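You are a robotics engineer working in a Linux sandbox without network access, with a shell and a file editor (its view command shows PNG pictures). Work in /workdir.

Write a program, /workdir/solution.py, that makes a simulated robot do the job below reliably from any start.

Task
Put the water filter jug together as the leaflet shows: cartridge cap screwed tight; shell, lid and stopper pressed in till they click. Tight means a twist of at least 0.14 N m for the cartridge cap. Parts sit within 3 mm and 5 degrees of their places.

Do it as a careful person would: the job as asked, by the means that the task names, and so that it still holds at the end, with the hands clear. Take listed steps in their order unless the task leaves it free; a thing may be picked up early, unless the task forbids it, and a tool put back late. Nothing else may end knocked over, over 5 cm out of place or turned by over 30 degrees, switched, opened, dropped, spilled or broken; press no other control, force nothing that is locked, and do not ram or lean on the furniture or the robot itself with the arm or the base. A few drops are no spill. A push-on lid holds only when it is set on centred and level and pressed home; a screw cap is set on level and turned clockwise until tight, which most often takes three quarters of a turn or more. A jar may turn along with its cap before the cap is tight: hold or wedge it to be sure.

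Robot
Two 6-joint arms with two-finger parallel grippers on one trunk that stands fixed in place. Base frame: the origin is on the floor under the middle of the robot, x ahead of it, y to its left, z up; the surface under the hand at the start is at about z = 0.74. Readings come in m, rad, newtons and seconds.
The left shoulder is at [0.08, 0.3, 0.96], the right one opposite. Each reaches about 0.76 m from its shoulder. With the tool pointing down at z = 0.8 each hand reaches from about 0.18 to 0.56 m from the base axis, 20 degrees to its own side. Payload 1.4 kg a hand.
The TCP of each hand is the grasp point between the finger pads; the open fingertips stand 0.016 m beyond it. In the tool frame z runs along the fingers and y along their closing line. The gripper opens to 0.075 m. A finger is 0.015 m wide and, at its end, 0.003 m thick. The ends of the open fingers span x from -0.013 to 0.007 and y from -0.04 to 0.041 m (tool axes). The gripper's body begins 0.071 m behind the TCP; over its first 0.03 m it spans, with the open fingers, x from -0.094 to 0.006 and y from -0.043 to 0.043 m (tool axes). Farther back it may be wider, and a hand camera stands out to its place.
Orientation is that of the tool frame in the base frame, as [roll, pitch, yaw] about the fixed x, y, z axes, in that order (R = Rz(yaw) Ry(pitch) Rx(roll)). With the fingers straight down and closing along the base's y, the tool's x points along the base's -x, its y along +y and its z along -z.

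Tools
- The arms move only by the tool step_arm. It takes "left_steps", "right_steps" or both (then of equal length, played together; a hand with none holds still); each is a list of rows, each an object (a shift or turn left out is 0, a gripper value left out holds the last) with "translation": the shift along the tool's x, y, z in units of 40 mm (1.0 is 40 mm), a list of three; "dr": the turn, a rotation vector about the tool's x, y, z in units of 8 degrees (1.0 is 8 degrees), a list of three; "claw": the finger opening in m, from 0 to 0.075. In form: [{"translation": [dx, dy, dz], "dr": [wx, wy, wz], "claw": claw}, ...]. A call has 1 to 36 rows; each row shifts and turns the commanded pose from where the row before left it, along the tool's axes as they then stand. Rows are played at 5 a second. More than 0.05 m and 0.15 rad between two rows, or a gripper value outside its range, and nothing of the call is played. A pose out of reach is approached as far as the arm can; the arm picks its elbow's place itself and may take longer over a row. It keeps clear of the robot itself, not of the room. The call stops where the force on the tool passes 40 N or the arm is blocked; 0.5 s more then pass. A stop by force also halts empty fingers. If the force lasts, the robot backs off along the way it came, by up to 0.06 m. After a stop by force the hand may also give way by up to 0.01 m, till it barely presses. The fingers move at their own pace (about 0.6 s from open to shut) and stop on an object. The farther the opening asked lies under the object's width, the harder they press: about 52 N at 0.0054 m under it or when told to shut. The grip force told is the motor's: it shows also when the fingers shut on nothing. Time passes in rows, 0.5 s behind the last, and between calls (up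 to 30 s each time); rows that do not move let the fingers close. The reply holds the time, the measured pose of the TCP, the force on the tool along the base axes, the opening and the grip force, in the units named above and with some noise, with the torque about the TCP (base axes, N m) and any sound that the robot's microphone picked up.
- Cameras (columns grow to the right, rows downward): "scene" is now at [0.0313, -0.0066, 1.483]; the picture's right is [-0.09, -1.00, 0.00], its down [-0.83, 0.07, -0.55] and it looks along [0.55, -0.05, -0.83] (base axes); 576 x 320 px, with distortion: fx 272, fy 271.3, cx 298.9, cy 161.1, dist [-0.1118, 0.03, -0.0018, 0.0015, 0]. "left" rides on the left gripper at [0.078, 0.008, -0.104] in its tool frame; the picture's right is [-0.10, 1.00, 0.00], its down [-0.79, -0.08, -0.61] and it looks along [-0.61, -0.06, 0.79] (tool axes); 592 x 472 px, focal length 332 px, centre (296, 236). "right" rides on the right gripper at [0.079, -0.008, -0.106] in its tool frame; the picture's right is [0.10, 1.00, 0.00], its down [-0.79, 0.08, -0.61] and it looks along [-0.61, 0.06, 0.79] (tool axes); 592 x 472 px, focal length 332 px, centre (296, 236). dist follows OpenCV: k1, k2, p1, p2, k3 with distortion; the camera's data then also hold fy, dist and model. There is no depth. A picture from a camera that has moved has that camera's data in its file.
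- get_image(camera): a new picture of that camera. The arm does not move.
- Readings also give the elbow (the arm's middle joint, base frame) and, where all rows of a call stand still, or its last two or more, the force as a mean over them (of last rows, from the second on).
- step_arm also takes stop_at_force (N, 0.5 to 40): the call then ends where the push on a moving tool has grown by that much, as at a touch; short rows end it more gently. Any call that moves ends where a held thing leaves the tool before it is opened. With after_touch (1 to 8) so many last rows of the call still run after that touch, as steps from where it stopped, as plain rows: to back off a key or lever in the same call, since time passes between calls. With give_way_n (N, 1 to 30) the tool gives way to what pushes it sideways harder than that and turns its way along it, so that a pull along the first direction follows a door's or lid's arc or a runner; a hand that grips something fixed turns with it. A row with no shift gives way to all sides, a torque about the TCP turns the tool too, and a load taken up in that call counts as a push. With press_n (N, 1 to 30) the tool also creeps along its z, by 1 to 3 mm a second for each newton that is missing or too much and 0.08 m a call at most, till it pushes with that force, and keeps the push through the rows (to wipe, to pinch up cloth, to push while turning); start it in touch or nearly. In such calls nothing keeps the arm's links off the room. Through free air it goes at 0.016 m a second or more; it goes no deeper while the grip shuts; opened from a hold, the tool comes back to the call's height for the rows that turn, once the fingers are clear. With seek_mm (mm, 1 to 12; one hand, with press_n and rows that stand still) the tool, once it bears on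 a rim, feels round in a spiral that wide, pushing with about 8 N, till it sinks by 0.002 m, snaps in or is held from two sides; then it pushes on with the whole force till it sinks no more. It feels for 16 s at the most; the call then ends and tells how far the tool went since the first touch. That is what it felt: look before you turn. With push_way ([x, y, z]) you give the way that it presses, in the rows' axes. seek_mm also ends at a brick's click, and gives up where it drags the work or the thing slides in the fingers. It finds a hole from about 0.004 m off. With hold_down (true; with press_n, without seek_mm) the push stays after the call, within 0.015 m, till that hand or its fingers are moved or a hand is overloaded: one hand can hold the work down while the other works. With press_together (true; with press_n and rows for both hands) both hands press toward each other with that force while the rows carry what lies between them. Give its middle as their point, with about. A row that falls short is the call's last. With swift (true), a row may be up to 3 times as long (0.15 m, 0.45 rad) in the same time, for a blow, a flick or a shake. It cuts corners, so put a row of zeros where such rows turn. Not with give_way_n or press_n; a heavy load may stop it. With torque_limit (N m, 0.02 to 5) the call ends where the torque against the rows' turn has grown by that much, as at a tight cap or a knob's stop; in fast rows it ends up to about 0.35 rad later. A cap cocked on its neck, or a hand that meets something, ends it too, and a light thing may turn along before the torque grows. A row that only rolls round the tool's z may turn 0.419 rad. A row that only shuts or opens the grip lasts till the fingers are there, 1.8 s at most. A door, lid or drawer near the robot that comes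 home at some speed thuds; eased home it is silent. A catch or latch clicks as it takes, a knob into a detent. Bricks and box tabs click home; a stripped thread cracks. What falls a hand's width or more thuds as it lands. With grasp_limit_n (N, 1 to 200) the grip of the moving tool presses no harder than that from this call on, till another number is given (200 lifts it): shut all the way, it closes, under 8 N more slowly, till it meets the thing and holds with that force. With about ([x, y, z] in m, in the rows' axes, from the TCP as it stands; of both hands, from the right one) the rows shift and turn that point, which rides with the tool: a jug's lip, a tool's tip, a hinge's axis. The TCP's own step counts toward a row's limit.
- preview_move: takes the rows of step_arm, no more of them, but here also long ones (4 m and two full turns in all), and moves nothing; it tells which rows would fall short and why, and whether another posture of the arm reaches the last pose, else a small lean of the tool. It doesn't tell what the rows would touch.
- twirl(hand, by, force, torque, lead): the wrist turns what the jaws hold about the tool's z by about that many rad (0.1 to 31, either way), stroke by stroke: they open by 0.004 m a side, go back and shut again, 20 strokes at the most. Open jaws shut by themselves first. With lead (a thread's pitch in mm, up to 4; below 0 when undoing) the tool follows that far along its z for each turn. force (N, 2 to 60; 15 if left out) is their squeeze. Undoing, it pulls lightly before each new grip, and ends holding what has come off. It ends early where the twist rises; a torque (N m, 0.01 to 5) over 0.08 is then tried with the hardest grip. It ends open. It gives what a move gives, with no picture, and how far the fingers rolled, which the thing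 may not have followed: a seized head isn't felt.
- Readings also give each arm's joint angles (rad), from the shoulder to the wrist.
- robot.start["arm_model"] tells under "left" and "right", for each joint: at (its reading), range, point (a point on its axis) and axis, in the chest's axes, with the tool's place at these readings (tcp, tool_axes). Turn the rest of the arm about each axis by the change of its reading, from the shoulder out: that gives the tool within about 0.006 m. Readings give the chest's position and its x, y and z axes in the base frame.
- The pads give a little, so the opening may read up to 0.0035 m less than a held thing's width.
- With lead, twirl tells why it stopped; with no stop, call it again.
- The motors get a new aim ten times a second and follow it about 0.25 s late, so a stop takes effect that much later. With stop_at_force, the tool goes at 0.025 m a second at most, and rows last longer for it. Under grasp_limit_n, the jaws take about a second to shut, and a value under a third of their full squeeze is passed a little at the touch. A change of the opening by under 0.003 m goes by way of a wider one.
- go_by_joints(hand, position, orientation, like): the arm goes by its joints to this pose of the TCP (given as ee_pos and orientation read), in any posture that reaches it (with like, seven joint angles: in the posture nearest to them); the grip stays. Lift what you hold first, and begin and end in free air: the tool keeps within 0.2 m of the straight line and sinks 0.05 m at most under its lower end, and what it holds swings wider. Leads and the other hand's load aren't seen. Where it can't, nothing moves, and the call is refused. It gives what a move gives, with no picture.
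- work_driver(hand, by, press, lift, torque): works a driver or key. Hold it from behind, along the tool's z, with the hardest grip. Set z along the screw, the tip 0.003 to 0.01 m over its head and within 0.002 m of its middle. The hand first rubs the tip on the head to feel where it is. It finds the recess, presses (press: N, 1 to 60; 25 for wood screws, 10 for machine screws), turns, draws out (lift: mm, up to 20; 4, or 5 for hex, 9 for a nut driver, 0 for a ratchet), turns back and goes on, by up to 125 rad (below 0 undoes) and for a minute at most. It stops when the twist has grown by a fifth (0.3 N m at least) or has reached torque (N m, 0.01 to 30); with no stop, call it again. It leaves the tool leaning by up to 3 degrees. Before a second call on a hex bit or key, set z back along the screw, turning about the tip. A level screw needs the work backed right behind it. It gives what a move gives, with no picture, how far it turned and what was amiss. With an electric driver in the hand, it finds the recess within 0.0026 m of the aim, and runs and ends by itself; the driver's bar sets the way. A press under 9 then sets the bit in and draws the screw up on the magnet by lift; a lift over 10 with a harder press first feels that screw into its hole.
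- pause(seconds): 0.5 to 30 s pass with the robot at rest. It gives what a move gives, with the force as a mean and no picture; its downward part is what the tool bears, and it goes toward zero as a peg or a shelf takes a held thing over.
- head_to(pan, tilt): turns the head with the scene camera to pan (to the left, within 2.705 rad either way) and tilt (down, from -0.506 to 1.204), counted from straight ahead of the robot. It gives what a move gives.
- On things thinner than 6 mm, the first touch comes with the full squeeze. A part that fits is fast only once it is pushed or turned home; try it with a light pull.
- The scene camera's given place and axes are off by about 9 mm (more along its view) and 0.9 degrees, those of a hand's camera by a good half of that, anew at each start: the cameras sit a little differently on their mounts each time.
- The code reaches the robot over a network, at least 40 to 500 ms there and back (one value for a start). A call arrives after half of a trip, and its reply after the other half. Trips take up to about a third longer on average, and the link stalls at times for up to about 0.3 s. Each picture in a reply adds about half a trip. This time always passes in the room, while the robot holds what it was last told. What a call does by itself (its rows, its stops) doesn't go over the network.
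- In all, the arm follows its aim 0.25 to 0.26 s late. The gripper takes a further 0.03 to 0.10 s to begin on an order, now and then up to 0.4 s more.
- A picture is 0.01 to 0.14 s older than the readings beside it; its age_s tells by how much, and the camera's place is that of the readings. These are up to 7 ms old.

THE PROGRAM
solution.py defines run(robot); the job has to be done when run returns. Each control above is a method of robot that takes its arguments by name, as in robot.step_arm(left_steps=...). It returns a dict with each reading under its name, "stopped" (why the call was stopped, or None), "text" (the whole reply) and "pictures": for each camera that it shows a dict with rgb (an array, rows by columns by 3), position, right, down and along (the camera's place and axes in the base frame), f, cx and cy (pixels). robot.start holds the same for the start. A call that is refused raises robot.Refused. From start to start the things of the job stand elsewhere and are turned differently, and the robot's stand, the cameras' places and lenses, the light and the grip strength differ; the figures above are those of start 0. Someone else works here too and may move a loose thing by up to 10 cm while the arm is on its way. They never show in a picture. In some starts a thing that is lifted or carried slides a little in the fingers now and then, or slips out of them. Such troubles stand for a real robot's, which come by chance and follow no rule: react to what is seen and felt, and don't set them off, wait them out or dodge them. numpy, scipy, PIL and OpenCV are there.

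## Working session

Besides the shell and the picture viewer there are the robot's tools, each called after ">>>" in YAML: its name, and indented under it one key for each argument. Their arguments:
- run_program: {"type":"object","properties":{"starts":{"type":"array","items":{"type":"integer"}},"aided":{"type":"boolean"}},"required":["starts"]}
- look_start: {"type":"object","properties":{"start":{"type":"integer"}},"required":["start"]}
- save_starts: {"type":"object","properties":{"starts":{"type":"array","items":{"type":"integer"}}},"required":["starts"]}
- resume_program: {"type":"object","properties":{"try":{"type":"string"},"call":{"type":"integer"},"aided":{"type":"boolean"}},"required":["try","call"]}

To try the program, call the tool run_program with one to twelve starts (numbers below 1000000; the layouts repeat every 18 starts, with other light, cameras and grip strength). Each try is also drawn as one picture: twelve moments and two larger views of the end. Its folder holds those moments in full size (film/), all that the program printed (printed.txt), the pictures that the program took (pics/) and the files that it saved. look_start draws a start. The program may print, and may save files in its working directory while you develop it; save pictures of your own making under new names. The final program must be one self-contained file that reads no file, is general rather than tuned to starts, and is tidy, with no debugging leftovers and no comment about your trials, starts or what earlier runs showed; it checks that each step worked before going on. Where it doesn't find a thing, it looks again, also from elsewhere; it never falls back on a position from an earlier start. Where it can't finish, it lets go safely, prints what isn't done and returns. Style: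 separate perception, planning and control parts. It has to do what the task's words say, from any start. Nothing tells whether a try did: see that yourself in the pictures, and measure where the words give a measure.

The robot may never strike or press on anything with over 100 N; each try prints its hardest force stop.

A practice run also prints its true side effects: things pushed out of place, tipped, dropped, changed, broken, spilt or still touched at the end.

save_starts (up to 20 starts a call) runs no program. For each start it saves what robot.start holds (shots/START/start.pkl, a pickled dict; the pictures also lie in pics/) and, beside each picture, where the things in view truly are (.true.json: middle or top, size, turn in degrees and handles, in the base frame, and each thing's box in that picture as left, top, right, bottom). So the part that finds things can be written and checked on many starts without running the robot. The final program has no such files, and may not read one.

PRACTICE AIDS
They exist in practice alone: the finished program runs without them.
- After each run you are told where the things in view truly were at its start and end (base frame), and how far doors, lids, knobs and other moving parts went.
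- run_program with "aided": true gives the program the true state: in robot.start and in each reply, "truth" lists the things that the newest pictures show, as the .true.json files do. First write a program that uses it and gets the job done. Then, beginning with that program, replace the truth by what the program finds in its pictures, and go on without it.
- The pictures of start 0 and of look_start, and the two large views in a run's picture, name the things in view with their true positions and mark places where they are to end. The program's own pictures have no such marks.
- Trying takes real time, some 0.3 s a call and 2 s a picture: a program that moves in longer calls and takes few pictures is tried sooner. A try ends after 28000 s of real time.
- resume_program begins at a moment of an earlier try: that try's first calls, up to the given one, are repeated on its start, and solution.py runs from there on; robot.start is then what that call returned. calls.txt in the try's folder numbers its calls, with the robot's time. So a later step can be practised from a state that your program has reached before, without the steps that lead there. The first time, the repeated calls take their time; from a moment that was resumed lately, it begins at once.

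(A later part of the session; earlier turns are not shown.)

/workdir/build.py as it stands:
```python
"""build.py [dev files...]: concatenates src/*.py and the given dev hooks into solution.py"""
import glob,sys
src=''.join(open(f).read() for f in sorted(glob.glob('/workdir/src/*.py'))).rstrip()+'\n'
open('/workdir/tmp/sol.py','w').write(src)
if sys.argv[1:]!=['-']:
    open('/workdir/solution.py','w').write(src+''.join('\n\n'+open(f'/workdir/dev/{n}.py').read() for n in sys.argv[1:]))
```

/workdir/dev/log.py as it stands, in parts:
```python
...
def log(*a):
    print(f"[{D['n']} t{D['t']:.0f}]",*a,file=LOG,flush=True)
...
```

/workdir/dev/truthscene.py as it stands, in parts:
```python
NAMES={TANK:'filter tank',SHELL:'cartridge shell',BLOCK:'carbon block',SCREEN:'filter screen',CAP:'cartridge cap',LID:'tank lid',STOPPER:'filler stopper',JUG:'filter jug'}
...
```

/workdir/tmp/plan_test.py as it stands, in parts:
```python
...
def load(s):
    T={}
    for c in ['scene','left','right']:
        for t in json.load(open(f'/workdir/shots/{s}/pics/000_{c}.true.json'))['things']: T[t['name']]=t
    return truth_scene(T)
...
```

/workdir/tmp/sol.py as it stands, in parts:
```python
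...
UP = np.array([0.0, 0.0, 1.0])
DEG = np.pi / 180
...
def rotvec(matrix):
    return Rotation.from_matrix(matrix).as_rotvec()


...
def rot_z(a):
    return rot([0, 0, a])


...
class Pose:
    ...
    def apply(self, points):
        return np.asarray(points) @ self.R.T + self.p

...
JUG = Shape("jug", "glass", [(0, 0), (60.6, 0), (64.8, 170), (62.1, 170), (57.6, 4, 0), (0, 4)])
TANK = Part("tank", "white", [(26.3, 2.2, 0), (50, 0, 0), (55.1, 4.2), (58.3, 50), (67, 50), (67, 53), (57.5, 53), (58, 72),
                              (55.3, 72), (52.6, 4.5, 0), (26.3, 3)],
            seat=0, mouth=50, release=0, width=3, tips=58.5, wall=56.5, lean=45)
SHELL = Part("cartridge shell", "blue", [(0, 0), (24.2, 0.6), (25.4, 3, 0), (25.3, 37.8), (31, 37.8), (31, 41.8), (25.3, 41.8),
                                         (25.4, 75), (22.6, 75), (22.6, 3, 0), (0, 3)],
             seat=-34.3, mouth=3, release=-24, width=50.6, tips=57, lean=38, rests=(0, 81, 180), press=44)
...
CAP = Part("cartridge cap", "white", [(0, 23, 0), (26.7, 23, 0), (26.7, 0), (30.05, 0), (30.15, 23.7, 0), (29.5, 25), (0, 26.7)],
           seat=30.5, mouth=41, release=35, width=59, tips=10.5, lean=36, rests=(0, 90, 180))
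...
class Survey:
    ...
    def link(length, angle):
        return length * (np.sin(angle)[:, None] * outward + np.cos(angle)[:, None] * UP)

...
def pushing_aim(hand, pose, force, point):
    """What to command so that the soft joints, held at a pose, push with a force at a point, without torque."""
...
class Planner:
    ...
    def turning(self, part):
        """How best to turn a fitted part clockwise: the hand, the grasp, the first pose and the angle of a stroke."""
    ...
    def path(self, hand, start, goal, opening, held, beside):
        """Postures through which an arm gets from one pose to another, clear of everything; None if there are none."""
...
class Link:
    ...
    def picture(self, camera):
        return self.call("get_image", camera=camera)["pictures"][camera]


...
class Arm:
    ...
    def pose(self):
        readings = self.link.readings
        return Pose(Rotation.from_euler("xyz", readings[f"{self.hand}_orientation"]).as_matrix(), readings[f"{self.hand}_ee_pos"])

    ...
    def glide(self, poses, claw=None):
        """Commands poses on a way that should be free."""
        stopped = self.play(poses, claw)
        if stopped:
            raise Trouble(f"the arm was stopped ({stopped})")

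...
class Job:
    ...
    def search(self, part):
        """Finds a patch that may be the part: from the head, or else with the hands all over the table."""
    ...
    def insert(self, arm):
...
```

```bash
cd /workdir; grep -vE "clasp|FIX|take_fix|STOPPED" runs/011_start28/log.txt | sed -E 's/ +/ /g; s/\| carbon block[^|]*\| screen[^|]*//; s/cartridge //g; s/shell \[[^]]*\]/shell/; s/cap \[[^]]* ([0-9.]+) ?\]/cap \1/; s/right_[^;]*;//g; s/(left_ee_pos|left_orientation|left_joint|left_elbow|chest|left_finger|left_grip|head pan)[^;]*;//g' | cut -c1-420 | uniq
```

```text
[261 t0] lean 20.0 80.0
[264 t369] TRUTH jug [392. 39.5] -90.0 | tank [-3. -0.5 0. ] y78 t0 | shell y-146 t0 | cap 34.7 y-176 t0
[267 t373] TRUTH jug [392. 39.5] -90.0 | tank [-3. -0.5 0. ] y78 t0 | shell y-146 t0 | cap 34.7 y-176 t0
[276 t384] pushed [-1. 1. 4.9] [-12. -25. -3.]
[277 t389] STROKE push 6 limit 0.15 step 8: stopped None turned 80.0 dt 5.1 [-6.1 3.2 2.9] [ 9. -49. 11.] drift [ 1.2 2.2 -1.9]
[280 t393] let go [-1. 0.1 -1. ] lag [-0.7 0.3 -0.5] [0.2 0.2 0.1]
[282 t399] TRUTH jug [388.7 42.4] -94.0 | tank [-1.7 0.6 0. ] y73 t0 | shell y-151 t0 | cap 34.7 y103 t0
[289 t408] pushed [0.2 0.7 9.7] [-2. -4. 1.]
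[290 t414] STROKE push 10 limit 0.15 step 8: stopped None turned 80.4 dt 5.4 [-2.9 -0.5 8.2] [ 32. -50. 8.] drift [ 2.4 0.1 -2.8]
[293 t417] let go [-1.1 0. -0.5] lag [-1. 0.3 -0.1] [0. 0.5 0. ]
[295 t423] TRUTH jug [389.1 43.4] -95.0 | tank [-1.1 0.6 0. ] y72 t0 | shell y-151 t0 | cap 33.7 y23 t0
[303 t433] pushed [ 0.4 0.1 13.6] [ 6. -4. 1.]
[304 t438] STROKE push 15 limit 0.15 step 8: stopped None turned 80.6 dt 5.3 [-1. -1.1 12.2] [ 32. -42. 6.] drift [ 1.7 0.8 -3.9]
[307 t442] let go [-3.7 2.4 -1.3] lag [ 0.3 -0.5 0.2] [-0.1 0.2 0. ]
[309 t448] TRUTH jug [388.1 43.4] -95.0 | tank [-1.1 0.6 0. ] y72 t0 | shell y-151 t0 | cap 32.7 y-58 t0
[315 t456] pushed [-0.9 0.5 19.2] [10. 3. -3.]
[316 t462] STROKE push 20 limit 0.15 step 8: stopped stopped in row 11 (left hand): the torque grew by the amount asked; the commanded pose is now the measured one turned 77.9 dt 5.8 [ 1.7 -2.6 0.1] [-1. -3. -1.] drift [ 9.4 -5.5 0.3]
[316 t462] time: 461.6 ;   left_ft_force: [1.7, -2.6, 0.1] ; left_wrist_torque: [-0.01, -0.03, -0.01] ;             left joints allow a turn about the tool's z of: [1.571, -2.618] ;    stopped in row 11 (left hand): the torque g
[317 t463] after pause [ 1.6 -1.1 1. ] [3. 2. 0.]
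[320 t466] let go [-0.3 -0.9 0.9] lag [ 3.5 -2.4 0.7] [-0.4 -0.6 0.1]
[325 t475] TRUTH jug [390.1 43.4] -95.0 | tank [-0.1 0.6 0. ] y74 t0 | shell y-149 t0 | cap 32.7 y-136 t0
[330 t482] pushed [ 0. 0.5 14.7] [ 15. 16. -12.]
[331 t486] STROKE push 15 limit 0.1 step 4: stopped stopped in row 8 (left hand): the torque grew by the amount asked; the commanded pose is now the measured one turned 29.2 dt 4.0 [-0.9 0.6 0.4] [-4. -8. 2.] drift [ 4.4 -0.7 0.9]
[331 t486] time: 485.8 ;   left_ft_force: [-0.9, 0.6, 0.4] ; left_wrist_torque: [-0.04, -0.08, 0.02] ;             left joints allow a turn about the tool's z of: [2.443, -1.745] ;    stopped in row 8 (left hand): the torque
[332 t487] after pause [-0.8 0.6 -0.4] [-2. -6. 3.]
[335 t490] let go [-1.9 1.5 -0.5] lag [ 3. -2. 1.1] [-0.4 -0.9 0. ]
[339 t496] TRUTH jug [389.7 43.4] -94.0 | tank [0.3 0.6 0. ] y74 t0 | shell y-149 t0 | cap 31.7 y-165 t0
[342 t500] pushed [-0.6 1.7 13.1] [12. 1. -2.]
[343 t508] STROKE push 15 limit 0.15 step 4: stopped stopped in row 18 (left hand): the torque grew by the amount asked; the commanded pose is now the measured one turned 69.9 dt 7.7 [ 1.6 -0.3 -0.8] [-1. -8. -1.] drift [ 7.7 -3. -0. ]
[343 t508] time: 508.2 ;   left_ft_force: [1.6, -0.3, -0.8] ; left_wrist_torque: [-0.01, -0.08, -0.01] ;             left joints allow a turn about the tool's z of: [1.745, -2.443] ;    stopped in row 18 (left hand): the torq
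[344 t510] after pause [ 0.2 -0.6 0.5] [ 3. -8. -4.]
[347 t513] let go [-0.2 0.1 -0.8] lag [ 1.6 -0.2 0.8] [-0. -0.4 0. ]
[351 t520] TRUTH jug [391.7 44.4] -94.0 | tank [-0.7 0.6 0. ] y74 t0 | shell y-149 t0 | cap 31.7 y124 t0
[354 t525] pushed [ 3.8 -3.4 16.1] [13. 4. -6.]
[355 t533] STROKE push 15 limit 0.15 step 4: stopped None turned 80.4 dt 7.9 [-2.8 -0.9 12.8] [ 15. -69. 2.] drift [ 0.8 0.3 -4.5]
[358 t537] let go [-0.7 1.1 0.4] lag [ 3.7 -3. 0.5] [-0.4 -0.7 -0.2]
[363 t546] TRUTH jug [391.1 44.4] -95.0 | tank [-0.1 1.6 0. ] y73 t0 | shell y-151 t0 | cap 30.7 y43 t0
[372 t557] pushed [ 2.9 -2.1 16.3] [ 2. -11. -9.]
[373 t560] STROKE push 15 limit 0.15 step 4: stopped stopped in row 7 (left hand): the torque grew by the amount asked; the commanded pose is now the measured one turned 26.2 dt 3.4 [0.8 0.7 0.5] [ 3. 5. -1.] drift [ 4.4 -1.2 1.1]
[373 t560] time: 560.4 ;   left_ft_force: [0.8, 0.7, 0.5] ; left_wrist_torque: [0.03, 0.05, -0.01] ;             left joints allow a turn about the tool's z of: [2.443, -1.571] ;    stopped in row 7 (left hand): the torque
[374 t562] after pause [0.5 0.9 0.1] [-2. 5. 6.]
[377 t565] let go [ 0. 0. -0.3] lag [ 0.6 -0.7 1.4] [ 0. -0.2 0. ]
[380 t569] TRUTH jug [391.1 45.4] -95.0 | tank [ 1.9 -0.4 0. ] y73 t0 | shell y-150 t0 | cap 30.7 y17 t0
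[385 t576] pushed [ 0.3 1.1 15.5] [ -2. -12. 1.]
[386 t578] STROKE push 15 limit 0.2 step 4: stopped stopped in row 4 (left hand): the torque grew by the amount asked; the commanded pose is now the measured one turned 12.2 dt 2.2 [0.7 0.4 0.2] [ 0. -1. 1.] drift [2.4 0.9 0.8]
[386 t578] time: 578.2 ;   left_ft_force: [0.7, 0.4, 0.2] ; left_wrist_torque: [0.0, -0.01, 0.01] ;             left joints allow a turn about the tool's z of: [2.793, -1.396] ;    stopped in row 4 (left hand): the torque
[387 t580] after pause [ 0.4 -0.1 1.2] [10. 3. 4.]
[390 t583] let go [-1.6 0.8 0.1] lag [ 2.5 -0.7 2.1] [-0.4 -0.9 0.3]
[394 t587] TRUTH jug [391.6 44.4] -96.0 | tank [ 3.4 -0.4 0. ] y73 t0 | shell y-153 t0 | cap 30.7 y4 t0
[401 t596] pushed [ 2.8 -3. 15.8] [13. -7. 0.]
[402 t597] STROKE push 15 limit 0.25 step 4: stopped stopped in row 5 (left hand): the torque grew by the amount asked; the commanded pose is now the measured one turned 10.2 dt 1.9 [-1.5 0.7 0. ] [-3. -7. -4.] drift [ 2.9 -0.5 1.2]
[402 t597] time: 597.4 ;   left_ft_force: [-1.5, 0.7, 0.0] ; left_wrist_torque: [-0.03, -0.07, -0.04] ;             left joints allow a turn about the tool's z of: [2.793, -1.396] ;    stopped in row 5 (left hand): the torq
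[403 t599] after pause [-1.8 1.1 -0.7] [-5. -8. 3.]
[406 t602] let go [-1.5 1.9 -0.6] lag [ 2.5 -1. 2.5] [-0.4 -1. 0.3]
[410 t606] TRUTH jug [393. 44.3] -97.0 | tank [ 3. -0.3 0. ] y74 t0 | shell y-155 t0 | cap 30.7 y-6 t0
[414 t612] pushed [-0.4 1.9 19.1] [ 3. -10. 6.]
[415 t613] STROKE push 20 limit 0.25 step 4: stopped stopped in row 2 (left hand): the torque grew by the amount asked; the commanded pose is now the measured one turned 0.4 dt 1.1 [0.6 0.4 0.5] [1. 4. 0.] drift [2.3 0.6 0.5]
[415 t613] time: 613.1 ;   left_ft_force: [0.6, 0.4, 0.5] ; left_wrist_torque: [0.01, 0.04, 0.0] ;             left joints allow a turn about the tool's z of: [2.967, -1.222] ;    stopped in row 2 (left hand): the torque 
[416 t615] after pause [0.9 0.6 0.4] [8. 6. 6.]
[419 t618] let go [-0.6 -0.2 0.3] lag [1.3 0.3 1.3] [ 0.1 -0.5 0.3]
[423 t621] TRUTH jug [395. 44.3] -97.0 | tank [ 3. -0.3 0. ] y74 t0 | shell y-156 t0 | cap 30.7 y-7 t0
[429 t628] pushed [ 0.4 -0.2 18.8] [ 2. -15. 3.]
[430 t629] STROKE push 20 limit 0.3 step 4: stopped stopped in row 3 (left hand): the torque grew by the amount asked; the commanded pose is now the measured one turned 1.7 dt 1.1 [-0.7 0.2 0.4] [ 1. -8. 1.] drift [ 1. -1.1 1.8]
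[430 t629] time: 629.3 ;   left_ft_force: [-0.7, 0.2, 0.4] ; left_wrist_torque: [0.01, -0.08, 0.01] ;             left joints allow a turn about the tool's z of: [2.967, -1.222] ;    stopped in row 3 (left hand): the torque grew 
[431 t631] after pause [-1. 1.2 0.1] [4. 4. 5.]
[434 t634] let go [-0.1 0.6 0.1] lag [ 2.9 -0.5 1.5] [-0.2 -0.8 0.4]
[438 t637] TRUTH jug [397. 43.3] -97.0 | tank [1. 0.7 0. ] y73 t0 | shell y-158 t0 | cap 30.7 y-9 t0
[444 t645] pushed [-3.1 4.5 8.7] [-30. -30. -6.]
[445 t646] STROKE push 10 limit 0.2 step 4: stopped stopped in row 3 (left hand): the torque grew by the amount asked; the commanded pose is now the measured one turned 7.0 dt 1.5 [ 0.7 -0.1 1. ] [3. 2. 2.] drift [ 1.3 -0.4 0.1]
[445 t646] time: 646.1 ;   left_ft_force: [0.7, -0.1, 1.0] ; left_wrist_torque: [0.03, 0.02, 0.02] ;             left joints allow a turn about the tool's z of: [2.793, -1.222] ;    stopped in row 3 (left hand): the torque gre
[446 t648] after pause [-0.3 0.3 -0.4] [1. 1. 4.]
[449 t651] let go [ 0. -0.3 1.1] lag [0.9 0.3 0.3] [ 0.2 -0.4 0.3]
[450 t651] TRUTH jug [397.4 43.3] -98.0 | tank [ 1.6 -0.3 0. ] y67 t0 | shell y-166 t0 | cap 30.7 y-16 t0
```

View /workdir/tmp/leaf0.png

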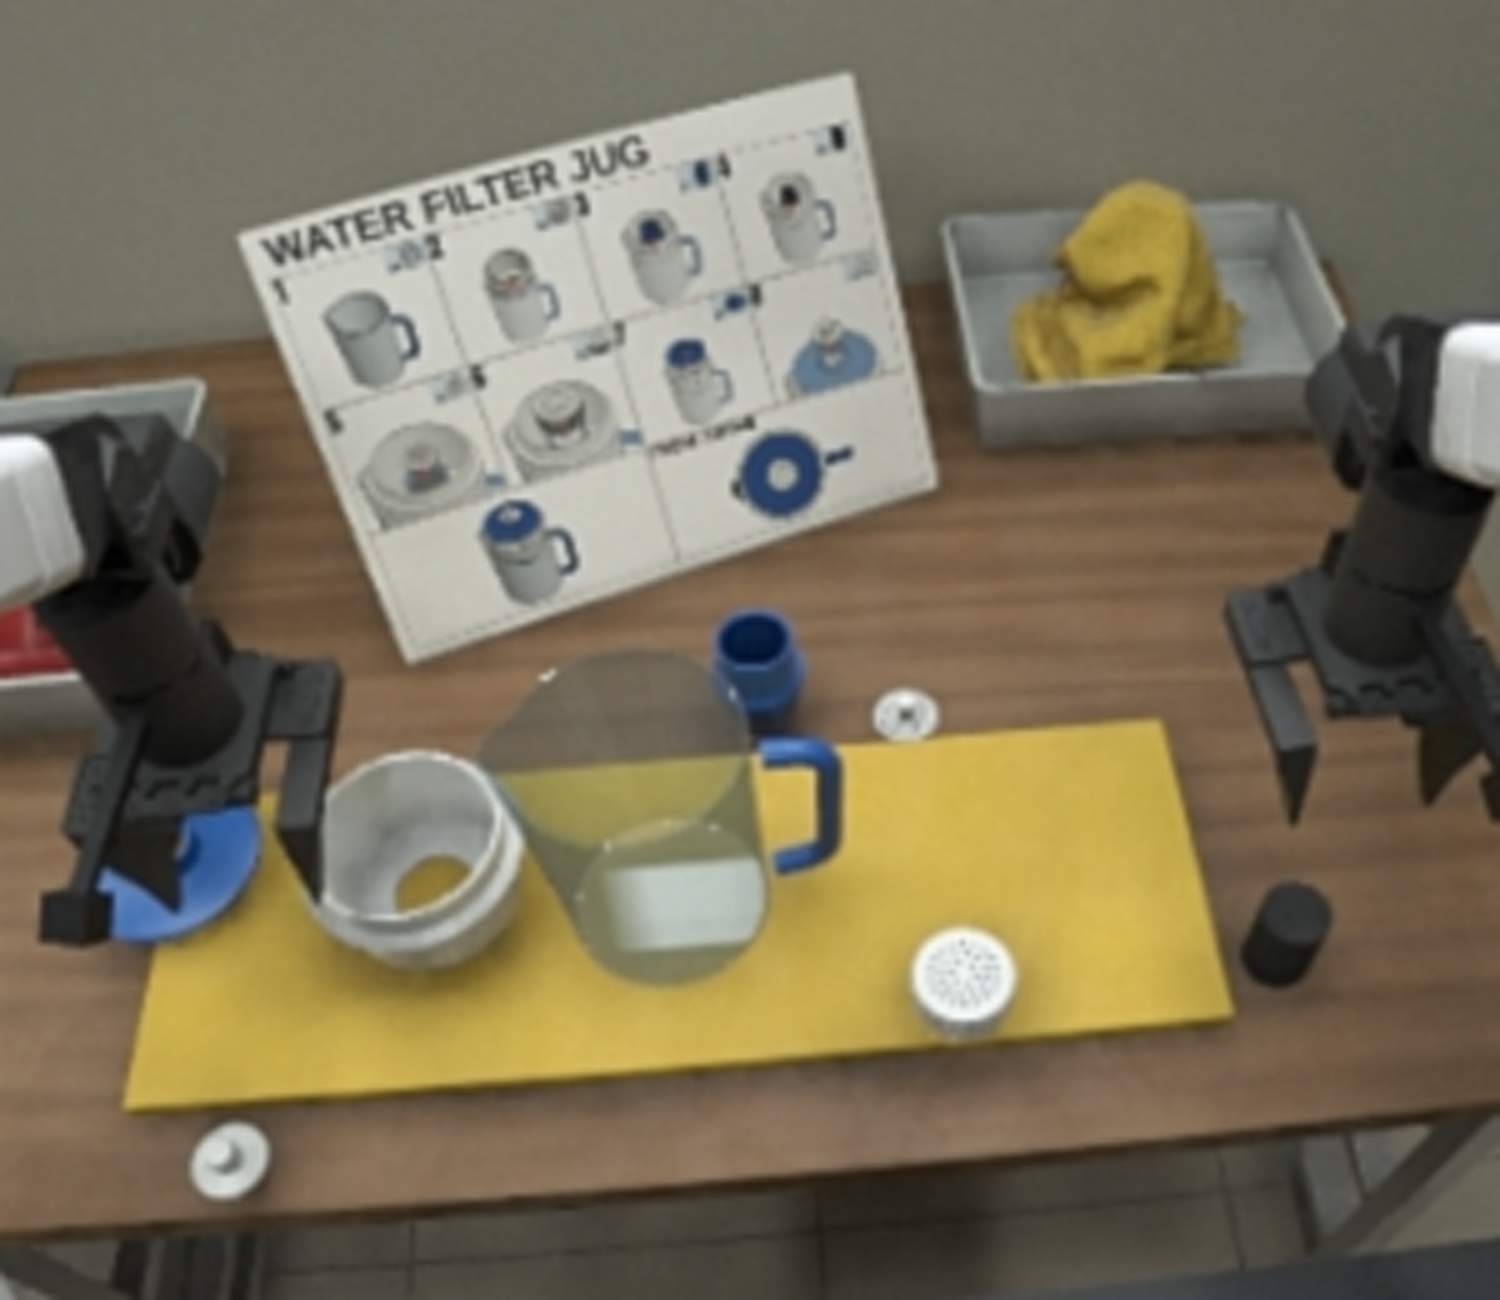

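```bash
cd /workdir; W=200 ./mv_ 011_start28 368 374; grep -E "^37[01] " runs/011_start28/moves.txt; sed -n 368,373p runs/011_start28/calls.txt; python - <<'E'
import pickle
s=pickle.load(open('runs/010_start28/states.pkl','rb'))[261]
print(s['readings'].keys())
E
```

```text
368 t551.8 l 2 p [384.4 39.5 939.9] lag [6.4 -2.6 7.2] [-0.7 -1.8 -0 ] F [0.6 -0.5 0.1] T [-2 -2 3] w68.8 dq [1 -6 -15 -12 11 -4]
369 t552.9 l 2 p [384.8 39.7 941.1] lag [6.5 -2.8 7.1] [-0.7 -1.8 -0 ] F [0.1 0.2 0.1] T [-1 2 -1] w68.8 dq [0 -5 -17 -11 11 -3]
370 t554.7 l 2 p [384.5 39.6 941.6] lag [6.8 -2.7 6.6] [-0.8 -1.9 -0 ] F [-1.1 0.5 -0.8] T [-1 -2 3] w57.6 dq [1 -7 -11 -18 11 -5]
371 t555.8 l 2 p [384.5 39.6 941.6] lag [6.8 -2.7 6.6] [-0.8 -1.9 -0 ] F [-0.9 0.9 -0.3] T [-1 -6 -3] w57.6 dq [1 -7 -11 -18 11 -5]
372 t557.0 l 3 p [381.7 39.7 938.7] lag [-21.3 13.9 -39.7] [5 7.6 -0.1] F [2.9 -2.1 16.3] T [2 -11 -9] w57.6 dq [1 72 47 39 -22 0]
373 t560.4 l 7 p [388.4 40.6 942.6] lag [-32.8 21.6 -45.3] [6.3 11.2 -1.9] F [0.8 0.7 0.5] T [3 5 -1] w57.6 dq [6 78 51 86 -50 -28]
370 t554.7 l 2 p [384.5  39.6 941.6] lag [ 6.8 -2.7  6.6] [-0.8 -1.9 -0. ] F [-1.1  0.5 -0.8] T [-1 -2  3] w57.6 q [-41.1  26.7  79.6  61.   17.2  49.1] dq [  1  -7 -11 -18  11  -5]
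371 t555.8 l 2 p [384.5  39.6 941.6] lag [ 6.8 -2.7  6.6] [-0.8 -1.9 -0. ] F [-0.9  0.9 -0.3] T [-1 -6 -3] w57.6 q [-41.1  26.7  79.6  61.   17.2  49.1] dq [  1  -7 -11 -18  11  -5]
368 551.8 s step_arm
369 552.9 s step_arm
370 554.7 s step_arm
371 555.8 s step_arm
372 557.0 s step_arm
373 560.4 s step_arm
dict_keys(['left_ee_pos', 'left_orientation', 'left_ft_force', 'left_wrist_torque', 'left_grip_width', 'left_finger_force', 'left_joint angles', 'left_elbow', 'right_ee_pos', 'right_orientation', 'right_ft_force', 'right_wrist_torque', 'right_grip_width', 'right_finger_force', 'right_joint angles', 'right_elbow', 'left_mean force', 'right_mean force'])
```

```bash
cd /workdir; cat > dev/exp1.py <<'E'
def yaws():
    T=D['truth'];y=[T[NAMES[p]]['yaw'] for p in (JUG,TANK,SHELL,CAP)]
    return f'jug {y[0]:.0f} tank-jug {(y[1]-y[0])%360:.0f} shell-tank {(y[2]-y[1])%360:.0f} cap-shell {(y[3]-y[2])%360:.0f}'
def resumed(job):
    hand, held, first, span = job.planner.turning(CAP)
    arm = job.arms[hand]; D['n']=371
    arm.aim = start = arm.pose
    push = 18
    pivot = start.apply(held.centre)
    arm.glide([pushing_aim(arm.hand, start, -f * UP, pivot) for f in np.linspace(0, push, 4)[1:]])
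    for a in np.arange(3, 82, 3)*DEG:
        arm.glide([pushing_aim(arm.hand, start.turned(rot_z(-a), pivot), -push * UP, pivot)])
        F,T=arm.force,arm.torque
        turned = -rotvec(arm.pose.R @ start.R.T)[2]
        arm.link.picture(hand)
        log(f'STEP {a/DEG:.0f} lag {(a-turned)/DEG:.2f}', F, np.round(T*100), yaws())
E
python build.py truthscene log state exp1; python -c "import solution"
```

```text
(no output)
```

>>> resume_program:
  try: "011_start28"
  call: 371
  aided: true

```text
start 28: the program ran to its end; ended at 588 s after 55 calls; force stops 0; side effects: filter cap is still touched; picture: runs/012_start28/film.png
truly, at the start (base frame, m): filter tank middle [0.548, 0.097, 0.785], turned 95.0 degrees; carbon block middle [0.448, -0.199, 0.787], turned 93.0 degrees; filter screen middle [0.525, -0.066, 0.75], turned -131.0 degrees; cartridge shell middle [0.318, -0.161, 0.793], turned -166.0 degrees; cartridge cap middle [0.534, -0.264, 0.753], turned 134.0 degrees; tank lid middle [0.316, 0.35, 0.768], turned 87.0 degrees; filler stopper middle [0.441, 0.409, 0.754], turned 62.0 degrees; filter jug middle [0.392, 0.015, 0.841], turned -90.0 degrees; filter board middle [0.392, 0.04, 0.748], turned -90.0 degrees; red napkin middle [0.653, 0.512, 0.775], its own corners [[0.611, 0.501, 0.753], [0.702, 0.447, 0.746], [0.78, 0.513, 0.763], [0.607, 0.618, 0.745]], 40% lying open; linen basket middle [0.727, 0.523, 0.772], turned 0.0 degrees; filter leaflet middle [0.761, 0.072, 0.873], turned -81.0 degrees
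truly, at the end (base frame, m): filter tank middle [0.39, 0.059, 0.912], turned 54.0 degrees; cartridge shell middle [0.39, 0.059, 0.88], turned 175.0 degrees; cartridge cap middle [0.39, 0.059, 0.92], turned -36.0 degrees; tank lid middle [0.315, 0.351, 0.768], turned 87.0 degrees; filler stopper middle [0.441, 0.409, 0.754], turned 62.0 degrees; filter jug middle [0.381, 0.035, 0.841], turned -113.0 degrees; filter board middle [0.392, 0.04, 0.748], turned -90.0 degrees; filter leaflet middle [0.761, 0.072, 0.873], turned -81.0 degrees
calls 426 sim 588 wall 132 cpu 0
```

```bash
cd /workdir; ./lg 012_start28 0 1000
```

```text
[374 t558] STEP 3 lag 0.46 [1.5 -1.5 16.6] [5 1 10.] jug -95 tank-jug 168 shell-tank 136 cap-shell 192
[376 t559] STEP 6 lag 0.37 [1.8 -2.7 17.2] [12 -11 8.] jug -95 tank-jug 168 shell-tank 136 cap-shell 189
[378 t560] STEP 9 lag 0.35 [2 -2 16.1] [13 10 7.] jug -95 tank-jug 168 shell-tank 136 cap-shell 186
[380 t561] STEP 12 lag 0.21 [0 -1 17.4] [5 -17 2.] jug -95 tank-jug 168 shell-tank 136 cap-shell 183
[382 t562] STEP 15 lag 0.29 [0.7 -2 16.7] [11 -14 7.] jug -95 tank-jug 168 shell-tank 136 cap-shell 180
[384 t564] STEP 18 lag 0.49 [1.7 -1.6 15.8] [-1 -10 8.] jug -95 tank-jug 168 shell-tank 136 cap-shell 177
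[386 t565] STEP 21 lag 0.51 [1.4 -2.6 17.9] [34 -1 11.] jug -95 tank-jug 168 shell-tank 136 cap-shell 174
[388 t566] STEP 24 lag 0.28 [1.5 -3.5 16.4] [41 -12 12.] jug -95 tank-jug 168 shell-tank 136 cap-shell 171
[390 t567] STEP 27 lag 0.90 [1.9 -4.8 17.9] [27 -13 16.] jug -95 tank-jug 167 shell-tank 137 cap-shell 168
[392 t568] STEP 30 lag 0.73 [-0.5 -1 14.1] [30 -17 14.] jug -96 tank-jug 168 shell-tank 136 cap-shell 166
[394 t569] STEP 33 lag 0.79 [1.9 -4.6 15.4] [20 -14 18.] jug -96 tank-jug 168 shell-tank 136 cap-shell 163
[396 t570] STEP 36 lag 0.70 [1.9 -4.8 17.9] [34 4 18.] jug -97 tank-jug 168 shell-tank 135 cap-shell 162
[398 t572] STEP 39 lag 0.95 [1.4 -2.9 17 ] [18 -10 17.] jug -97 tank-jug 168 shell-tank 134 cap-shell 160
[400 t573] STEP 42 lag 1.25 [-1.9 -0.5 12.9] [8 -44 18.] jug -98 tank-jug 168 shell-tank 134 cap-shell 159
[402 t574] STEP 45 lag 1.09 [-1.2 -1.6 14.9] [12 -41 18.] jug -99 tank-jug 168 shell-tank 133 cap-shell 157
[404 t575] STEP 48 lag 1.11 [2.1 -4.3 14.6] [3 -42 17.] jug -100 tank-jug 168 shell-tank 132 cap-shell 156
[406 t576] STEP 51 lag 1.17 [1.2 -3.9 16.4] [20 -32 22.] jug -102 tank-jug 168 shell-tank 132 cap-shell 155
[408 t577] STEP 54 lag 1.27 [1.1 -1.1 16.4] [2 -40 24.] jug -103 tank-jug 168 shell-tank 131 cap-shell 155
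[410 t579] STEP 57 lag 1.52 [1.6 -1.2 15.7] [6 -33 13.] jug -104 tank-jug 168 shell-tank 130 cap-shell 154
[412 t580] STEP 60 lag 1.78 [-1 -0.6 15.7] [11 -34 27.] jug -104 tank-jug 168 shell-tank 129 cap-shell 152
[414 t581] STEP 63 lag 1.46 [-1 1.3 12.9] [3 -48 16.] jug -104 tank-jug 167 shell-tank 128 cap-shell 151
[416 t582] STEP 66 lag 1.50 [0.6 -2.6 14.7] [7 -59 19.] jug -105 tank-jug 168 shell-tank 126 cap-shell 150
[418 t583] STEP 69 lag 1.86 [-4.1 1.8 12.3] [-6 -54 23.] jug -106 tank-jug 167 shell-tank 126 cap-shell 149
[420 t584] STEP 72 lag 1.41 [0.5 0.7 15.7] [-1 -59 15.] jug -109 tank-jug 168 shell-tank 124 cap-shell 150
[422 t585] STEP 75 lag 2.00 [-2.7 0.5 14.5] [17 -38 17.] jug -111 tank-jug 168 shell-tank 124 cap-shell 149
[424 t586] STEP 78 lag 2.02 [-4 2.6 13.5] [-1 -45 19.] jug -112 tank-jug 167 shell-tank 123 cap-shell 149
[426 t588] STEP 81 lag 1.86 [-3.1 1.7 14.3] [-10 -51 20.] jug -113 tank-jug 167 shell-tank 121 cap-shell 149
```

```bash
cd /workdir; ./lg 011_start28 260 372 FIX | head -4; python - <<'E'
import sys,re;sys.path.insert(0,'tmp')
from sol import *
np.set_printoptions(precision=1,suppress=True,linewidth=200)
for r in ('010_start20','010_start21','010_start26','010_start28'):
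    d=[]
    for l in open(f'runs/{r}/log.txt'):
        if 'TRUTH' in l and 'cartridge cap' in l:
            s=re.search(r'shell \[[^]]*\] y(-?\d+)',l);c=re.search(r'cap \[([^]]*)\] y(-?\d+)',l)
            d.append(int(c[2])-int(s[1]))
    d=np.unwrap(d,period=360);print(r,sorted(set((d[0]-d).astype(int).tolist())))
for l in open('runs/012_start28/moves.txt'):
    print(re.sub(r' +',' ',l[l.index(' q '):].strip()),re.sub(r' +',' ',l[l.index(' F '):l.index(' w5')]))
E
```

```text
[264 t369] FIX [387.6 34.6 880.8] [0.4 2 ] 
[267 t373] FIX [387.6 33.5 881.1] [0.5 2 ] 
[282 t399] FIX [386.5 37.4 881.3] [0.5 2 ] 
[295 t423] FIX [386.8 38.1 881 ] [0.6 2 ] 
010_start20 [-1, 0, 80, 158, 233, 312, 392, 471, 527, 531, 532, 534, 537, 539, 540, 619, 699, 779, 857, 936]
010_start21 [-1, 0, 78, 155, 234, 314, 391, 471, 526, 529, 532, 533, 537, 539, 540]
010_start26 [0, 1, 78, 152, 229, 301, 372, 441, 511, 530, 534, 536, 573, 611, 649, 686, 724, 760, 795]
010_start28 [-1, 0, 78, 154, 231, 309, 389, 470, 526, 531, 532, 534, 537, 540]
q [-41.1 26.9 79.9 61.2 16.5 49.1] dq [ -1 86 58 47 -26 1]  F [-1.2 0.9 14.8] T [ 10 -22 -6]
q [-41.1 26.4 80.6 59.9 16.3 46.5] dq [ 1 85 60 53 -33 -9]  F [ 1.5 -1.5 16.6] T [ 5 1 10]
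q [-41. 26. 81.3 58.8 15.5 43.3] dq [ 0 84 62 56 -31 -6]  F [ 1.8 -2.7 17.2] T [ 12 -11 8]
q [-40.9 25.4 82.2 57.7 14.8 40.1] dq [ 1 85 61 59 -31 -6]  F [ 2. -2. 16.1] T [13 10 7]
q [-40.8 25.3 82.5 57.1 14. 36.9] dq [ 1 80 69 57 -31 -3]  F [ 0. -1. 17.4] T [ 5 -17 2]
q [-40.6 24.7 83.3 56. 13.2 33.8] dq [ 0 82 66 61 -30 -4]  F [ 0.7 -2. 16.7] T [ 11 -14 7]
q [-40.6 24.5 83.6 55.3 12.6 31. ] dq [ 3 79 72 61 -34 -9]  F [ 1.7 -1.6 15.8] T [ -1 -10 8]
q [-40.4 24. 84.5 54.1 11.6 27.9] dq [ 1 82 67 71 -32 -7]  F [ 1.4 -2.6 17.9] T [34 -1 11]
q [-40.3 23.7 84.9 53.5 10.6 24.7] dq [ 2 80 69 71 -30 -4]  F [ 1.5 -3.5 16.4] T [ 41 -12 12]
q [-40.2 23.4 85.4 52.8 9.9 22.2] dq [ 2 80 70 72 -33 -14]  F [ 1.9 -4.8 17.9] T [ 27 -13 16]
q [-40. 23.1 85.9 52.3 8.9 19. ] dq [ 3 81 68 73 -32 -11]  F [-0.5 -1. 14.1] T [ 30 -17 14]
q [-39.9 22.8 86.4 51.6 8. 16.1] dq [ 4 81 68 78 -34 -12]  F [ 1.9 -4.6 15.4] T [ 20 -14 18]
q [-39.9 22.3 87.1 50.7 7.1 13. ] dq [ 5 86 61 87 -33 -11]  F [ 1.9 -4.8 17.9] T [34 4 18]
q [-39.7 22.2 87.3 50.6 6.2 10.2] dq [ 6 85 63 84 -35 -14]  F [ 1.4 -2.9 17. ] T [ 18 -10 17]
q [-39.4 22.3 87.2 50.8 5.1 7.5] dq [ 4 82 69 76 -34 -18]  F [-1.9 -0.5 12.9] T [ 8 -44 18]
q [-39.3 22.2 87.4 50.6 4.1 4.3] dq [ 4 81 69 77 -34 -14]  F [-1.2 -1.6 14.9] T [ 12 -41 18]
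q [-39. 22.1 87.5 50.5 3. 1.3] dq [ 3 81 69 77 -32 -13]  F [ 2.1 -4.3 14.6] T [ 3 -42 17]
q [-38.7 21.9 87.8 50.3 2. -1.8] dq [ 2 84 66 79 -32 -11]  F [ 1.2 -3.9 16.4] T [ 20 -32 22]
q [-38.6 21.7 88. 50.2 1. -4.7] dq [ 3 86 63 81 -33 -13]  F [ 1.1 -1.1 16.4] T [ 2 -40 24]
q [-38.5 22. 87.6 50.7 0.2 -7.4] dq [ 5 81 70 74 -37 -18]  F [ 1.6 -1.2 15.7] T [ 6 -33 13]
q [-38.2 21.9 87.7 50.8 -0.9 -10.2] dq [ 2 83 66 75 -36 -20]  F [-1. -0.6 15.7] T [ 11 -34 27]
q [-38. 22.1 87.5 51.2 -2. -13.6] dq [ 2 82 69 71 -34 -14]  F [-1. 1.3 12.9] T [ 3 -48 16]
q [-38. 22.1 87.4 51.3 -3. -16.4] dq [ 4 83 67 73 -35 -16]  F [ 0.6 -2.6 14.7] T [ 7 -59 19]
q [-37.6 22.3 87.2 51.9 -3.8 -19.3] dq [ 2 82 67 69 -37 -18]  F [-4.1 1.8 12.3] T [ -6 -54 23]
q [-37.3 22.4 87. 52.2 -5. -23. ] dq [ -2 83 66 71 -34 -7]  F [ 0.5 0.7 15.7] T [ -1 -59 15]
q [-37.2 22.3 87.1 52.5 -5.7 -25.3] dq [ 0 88 59 73 -37 -18]  F [-2.7 0.5 14.5] T [ 17 -38 17]
q [-36.9 22.5 86.8 53.1 -6.7 -28.5] dq [ -3 88 57 72 -37 -15]  F [-4. 2.6 13.5] T [ -1 -45 19]
q [-36.8 22.7 86.4 53.6 -7.5 -31.7] dq [ -1 89 56 72 -38 -13]  F [-3.1 1.7 14.3] T [-10 -51 20]
```

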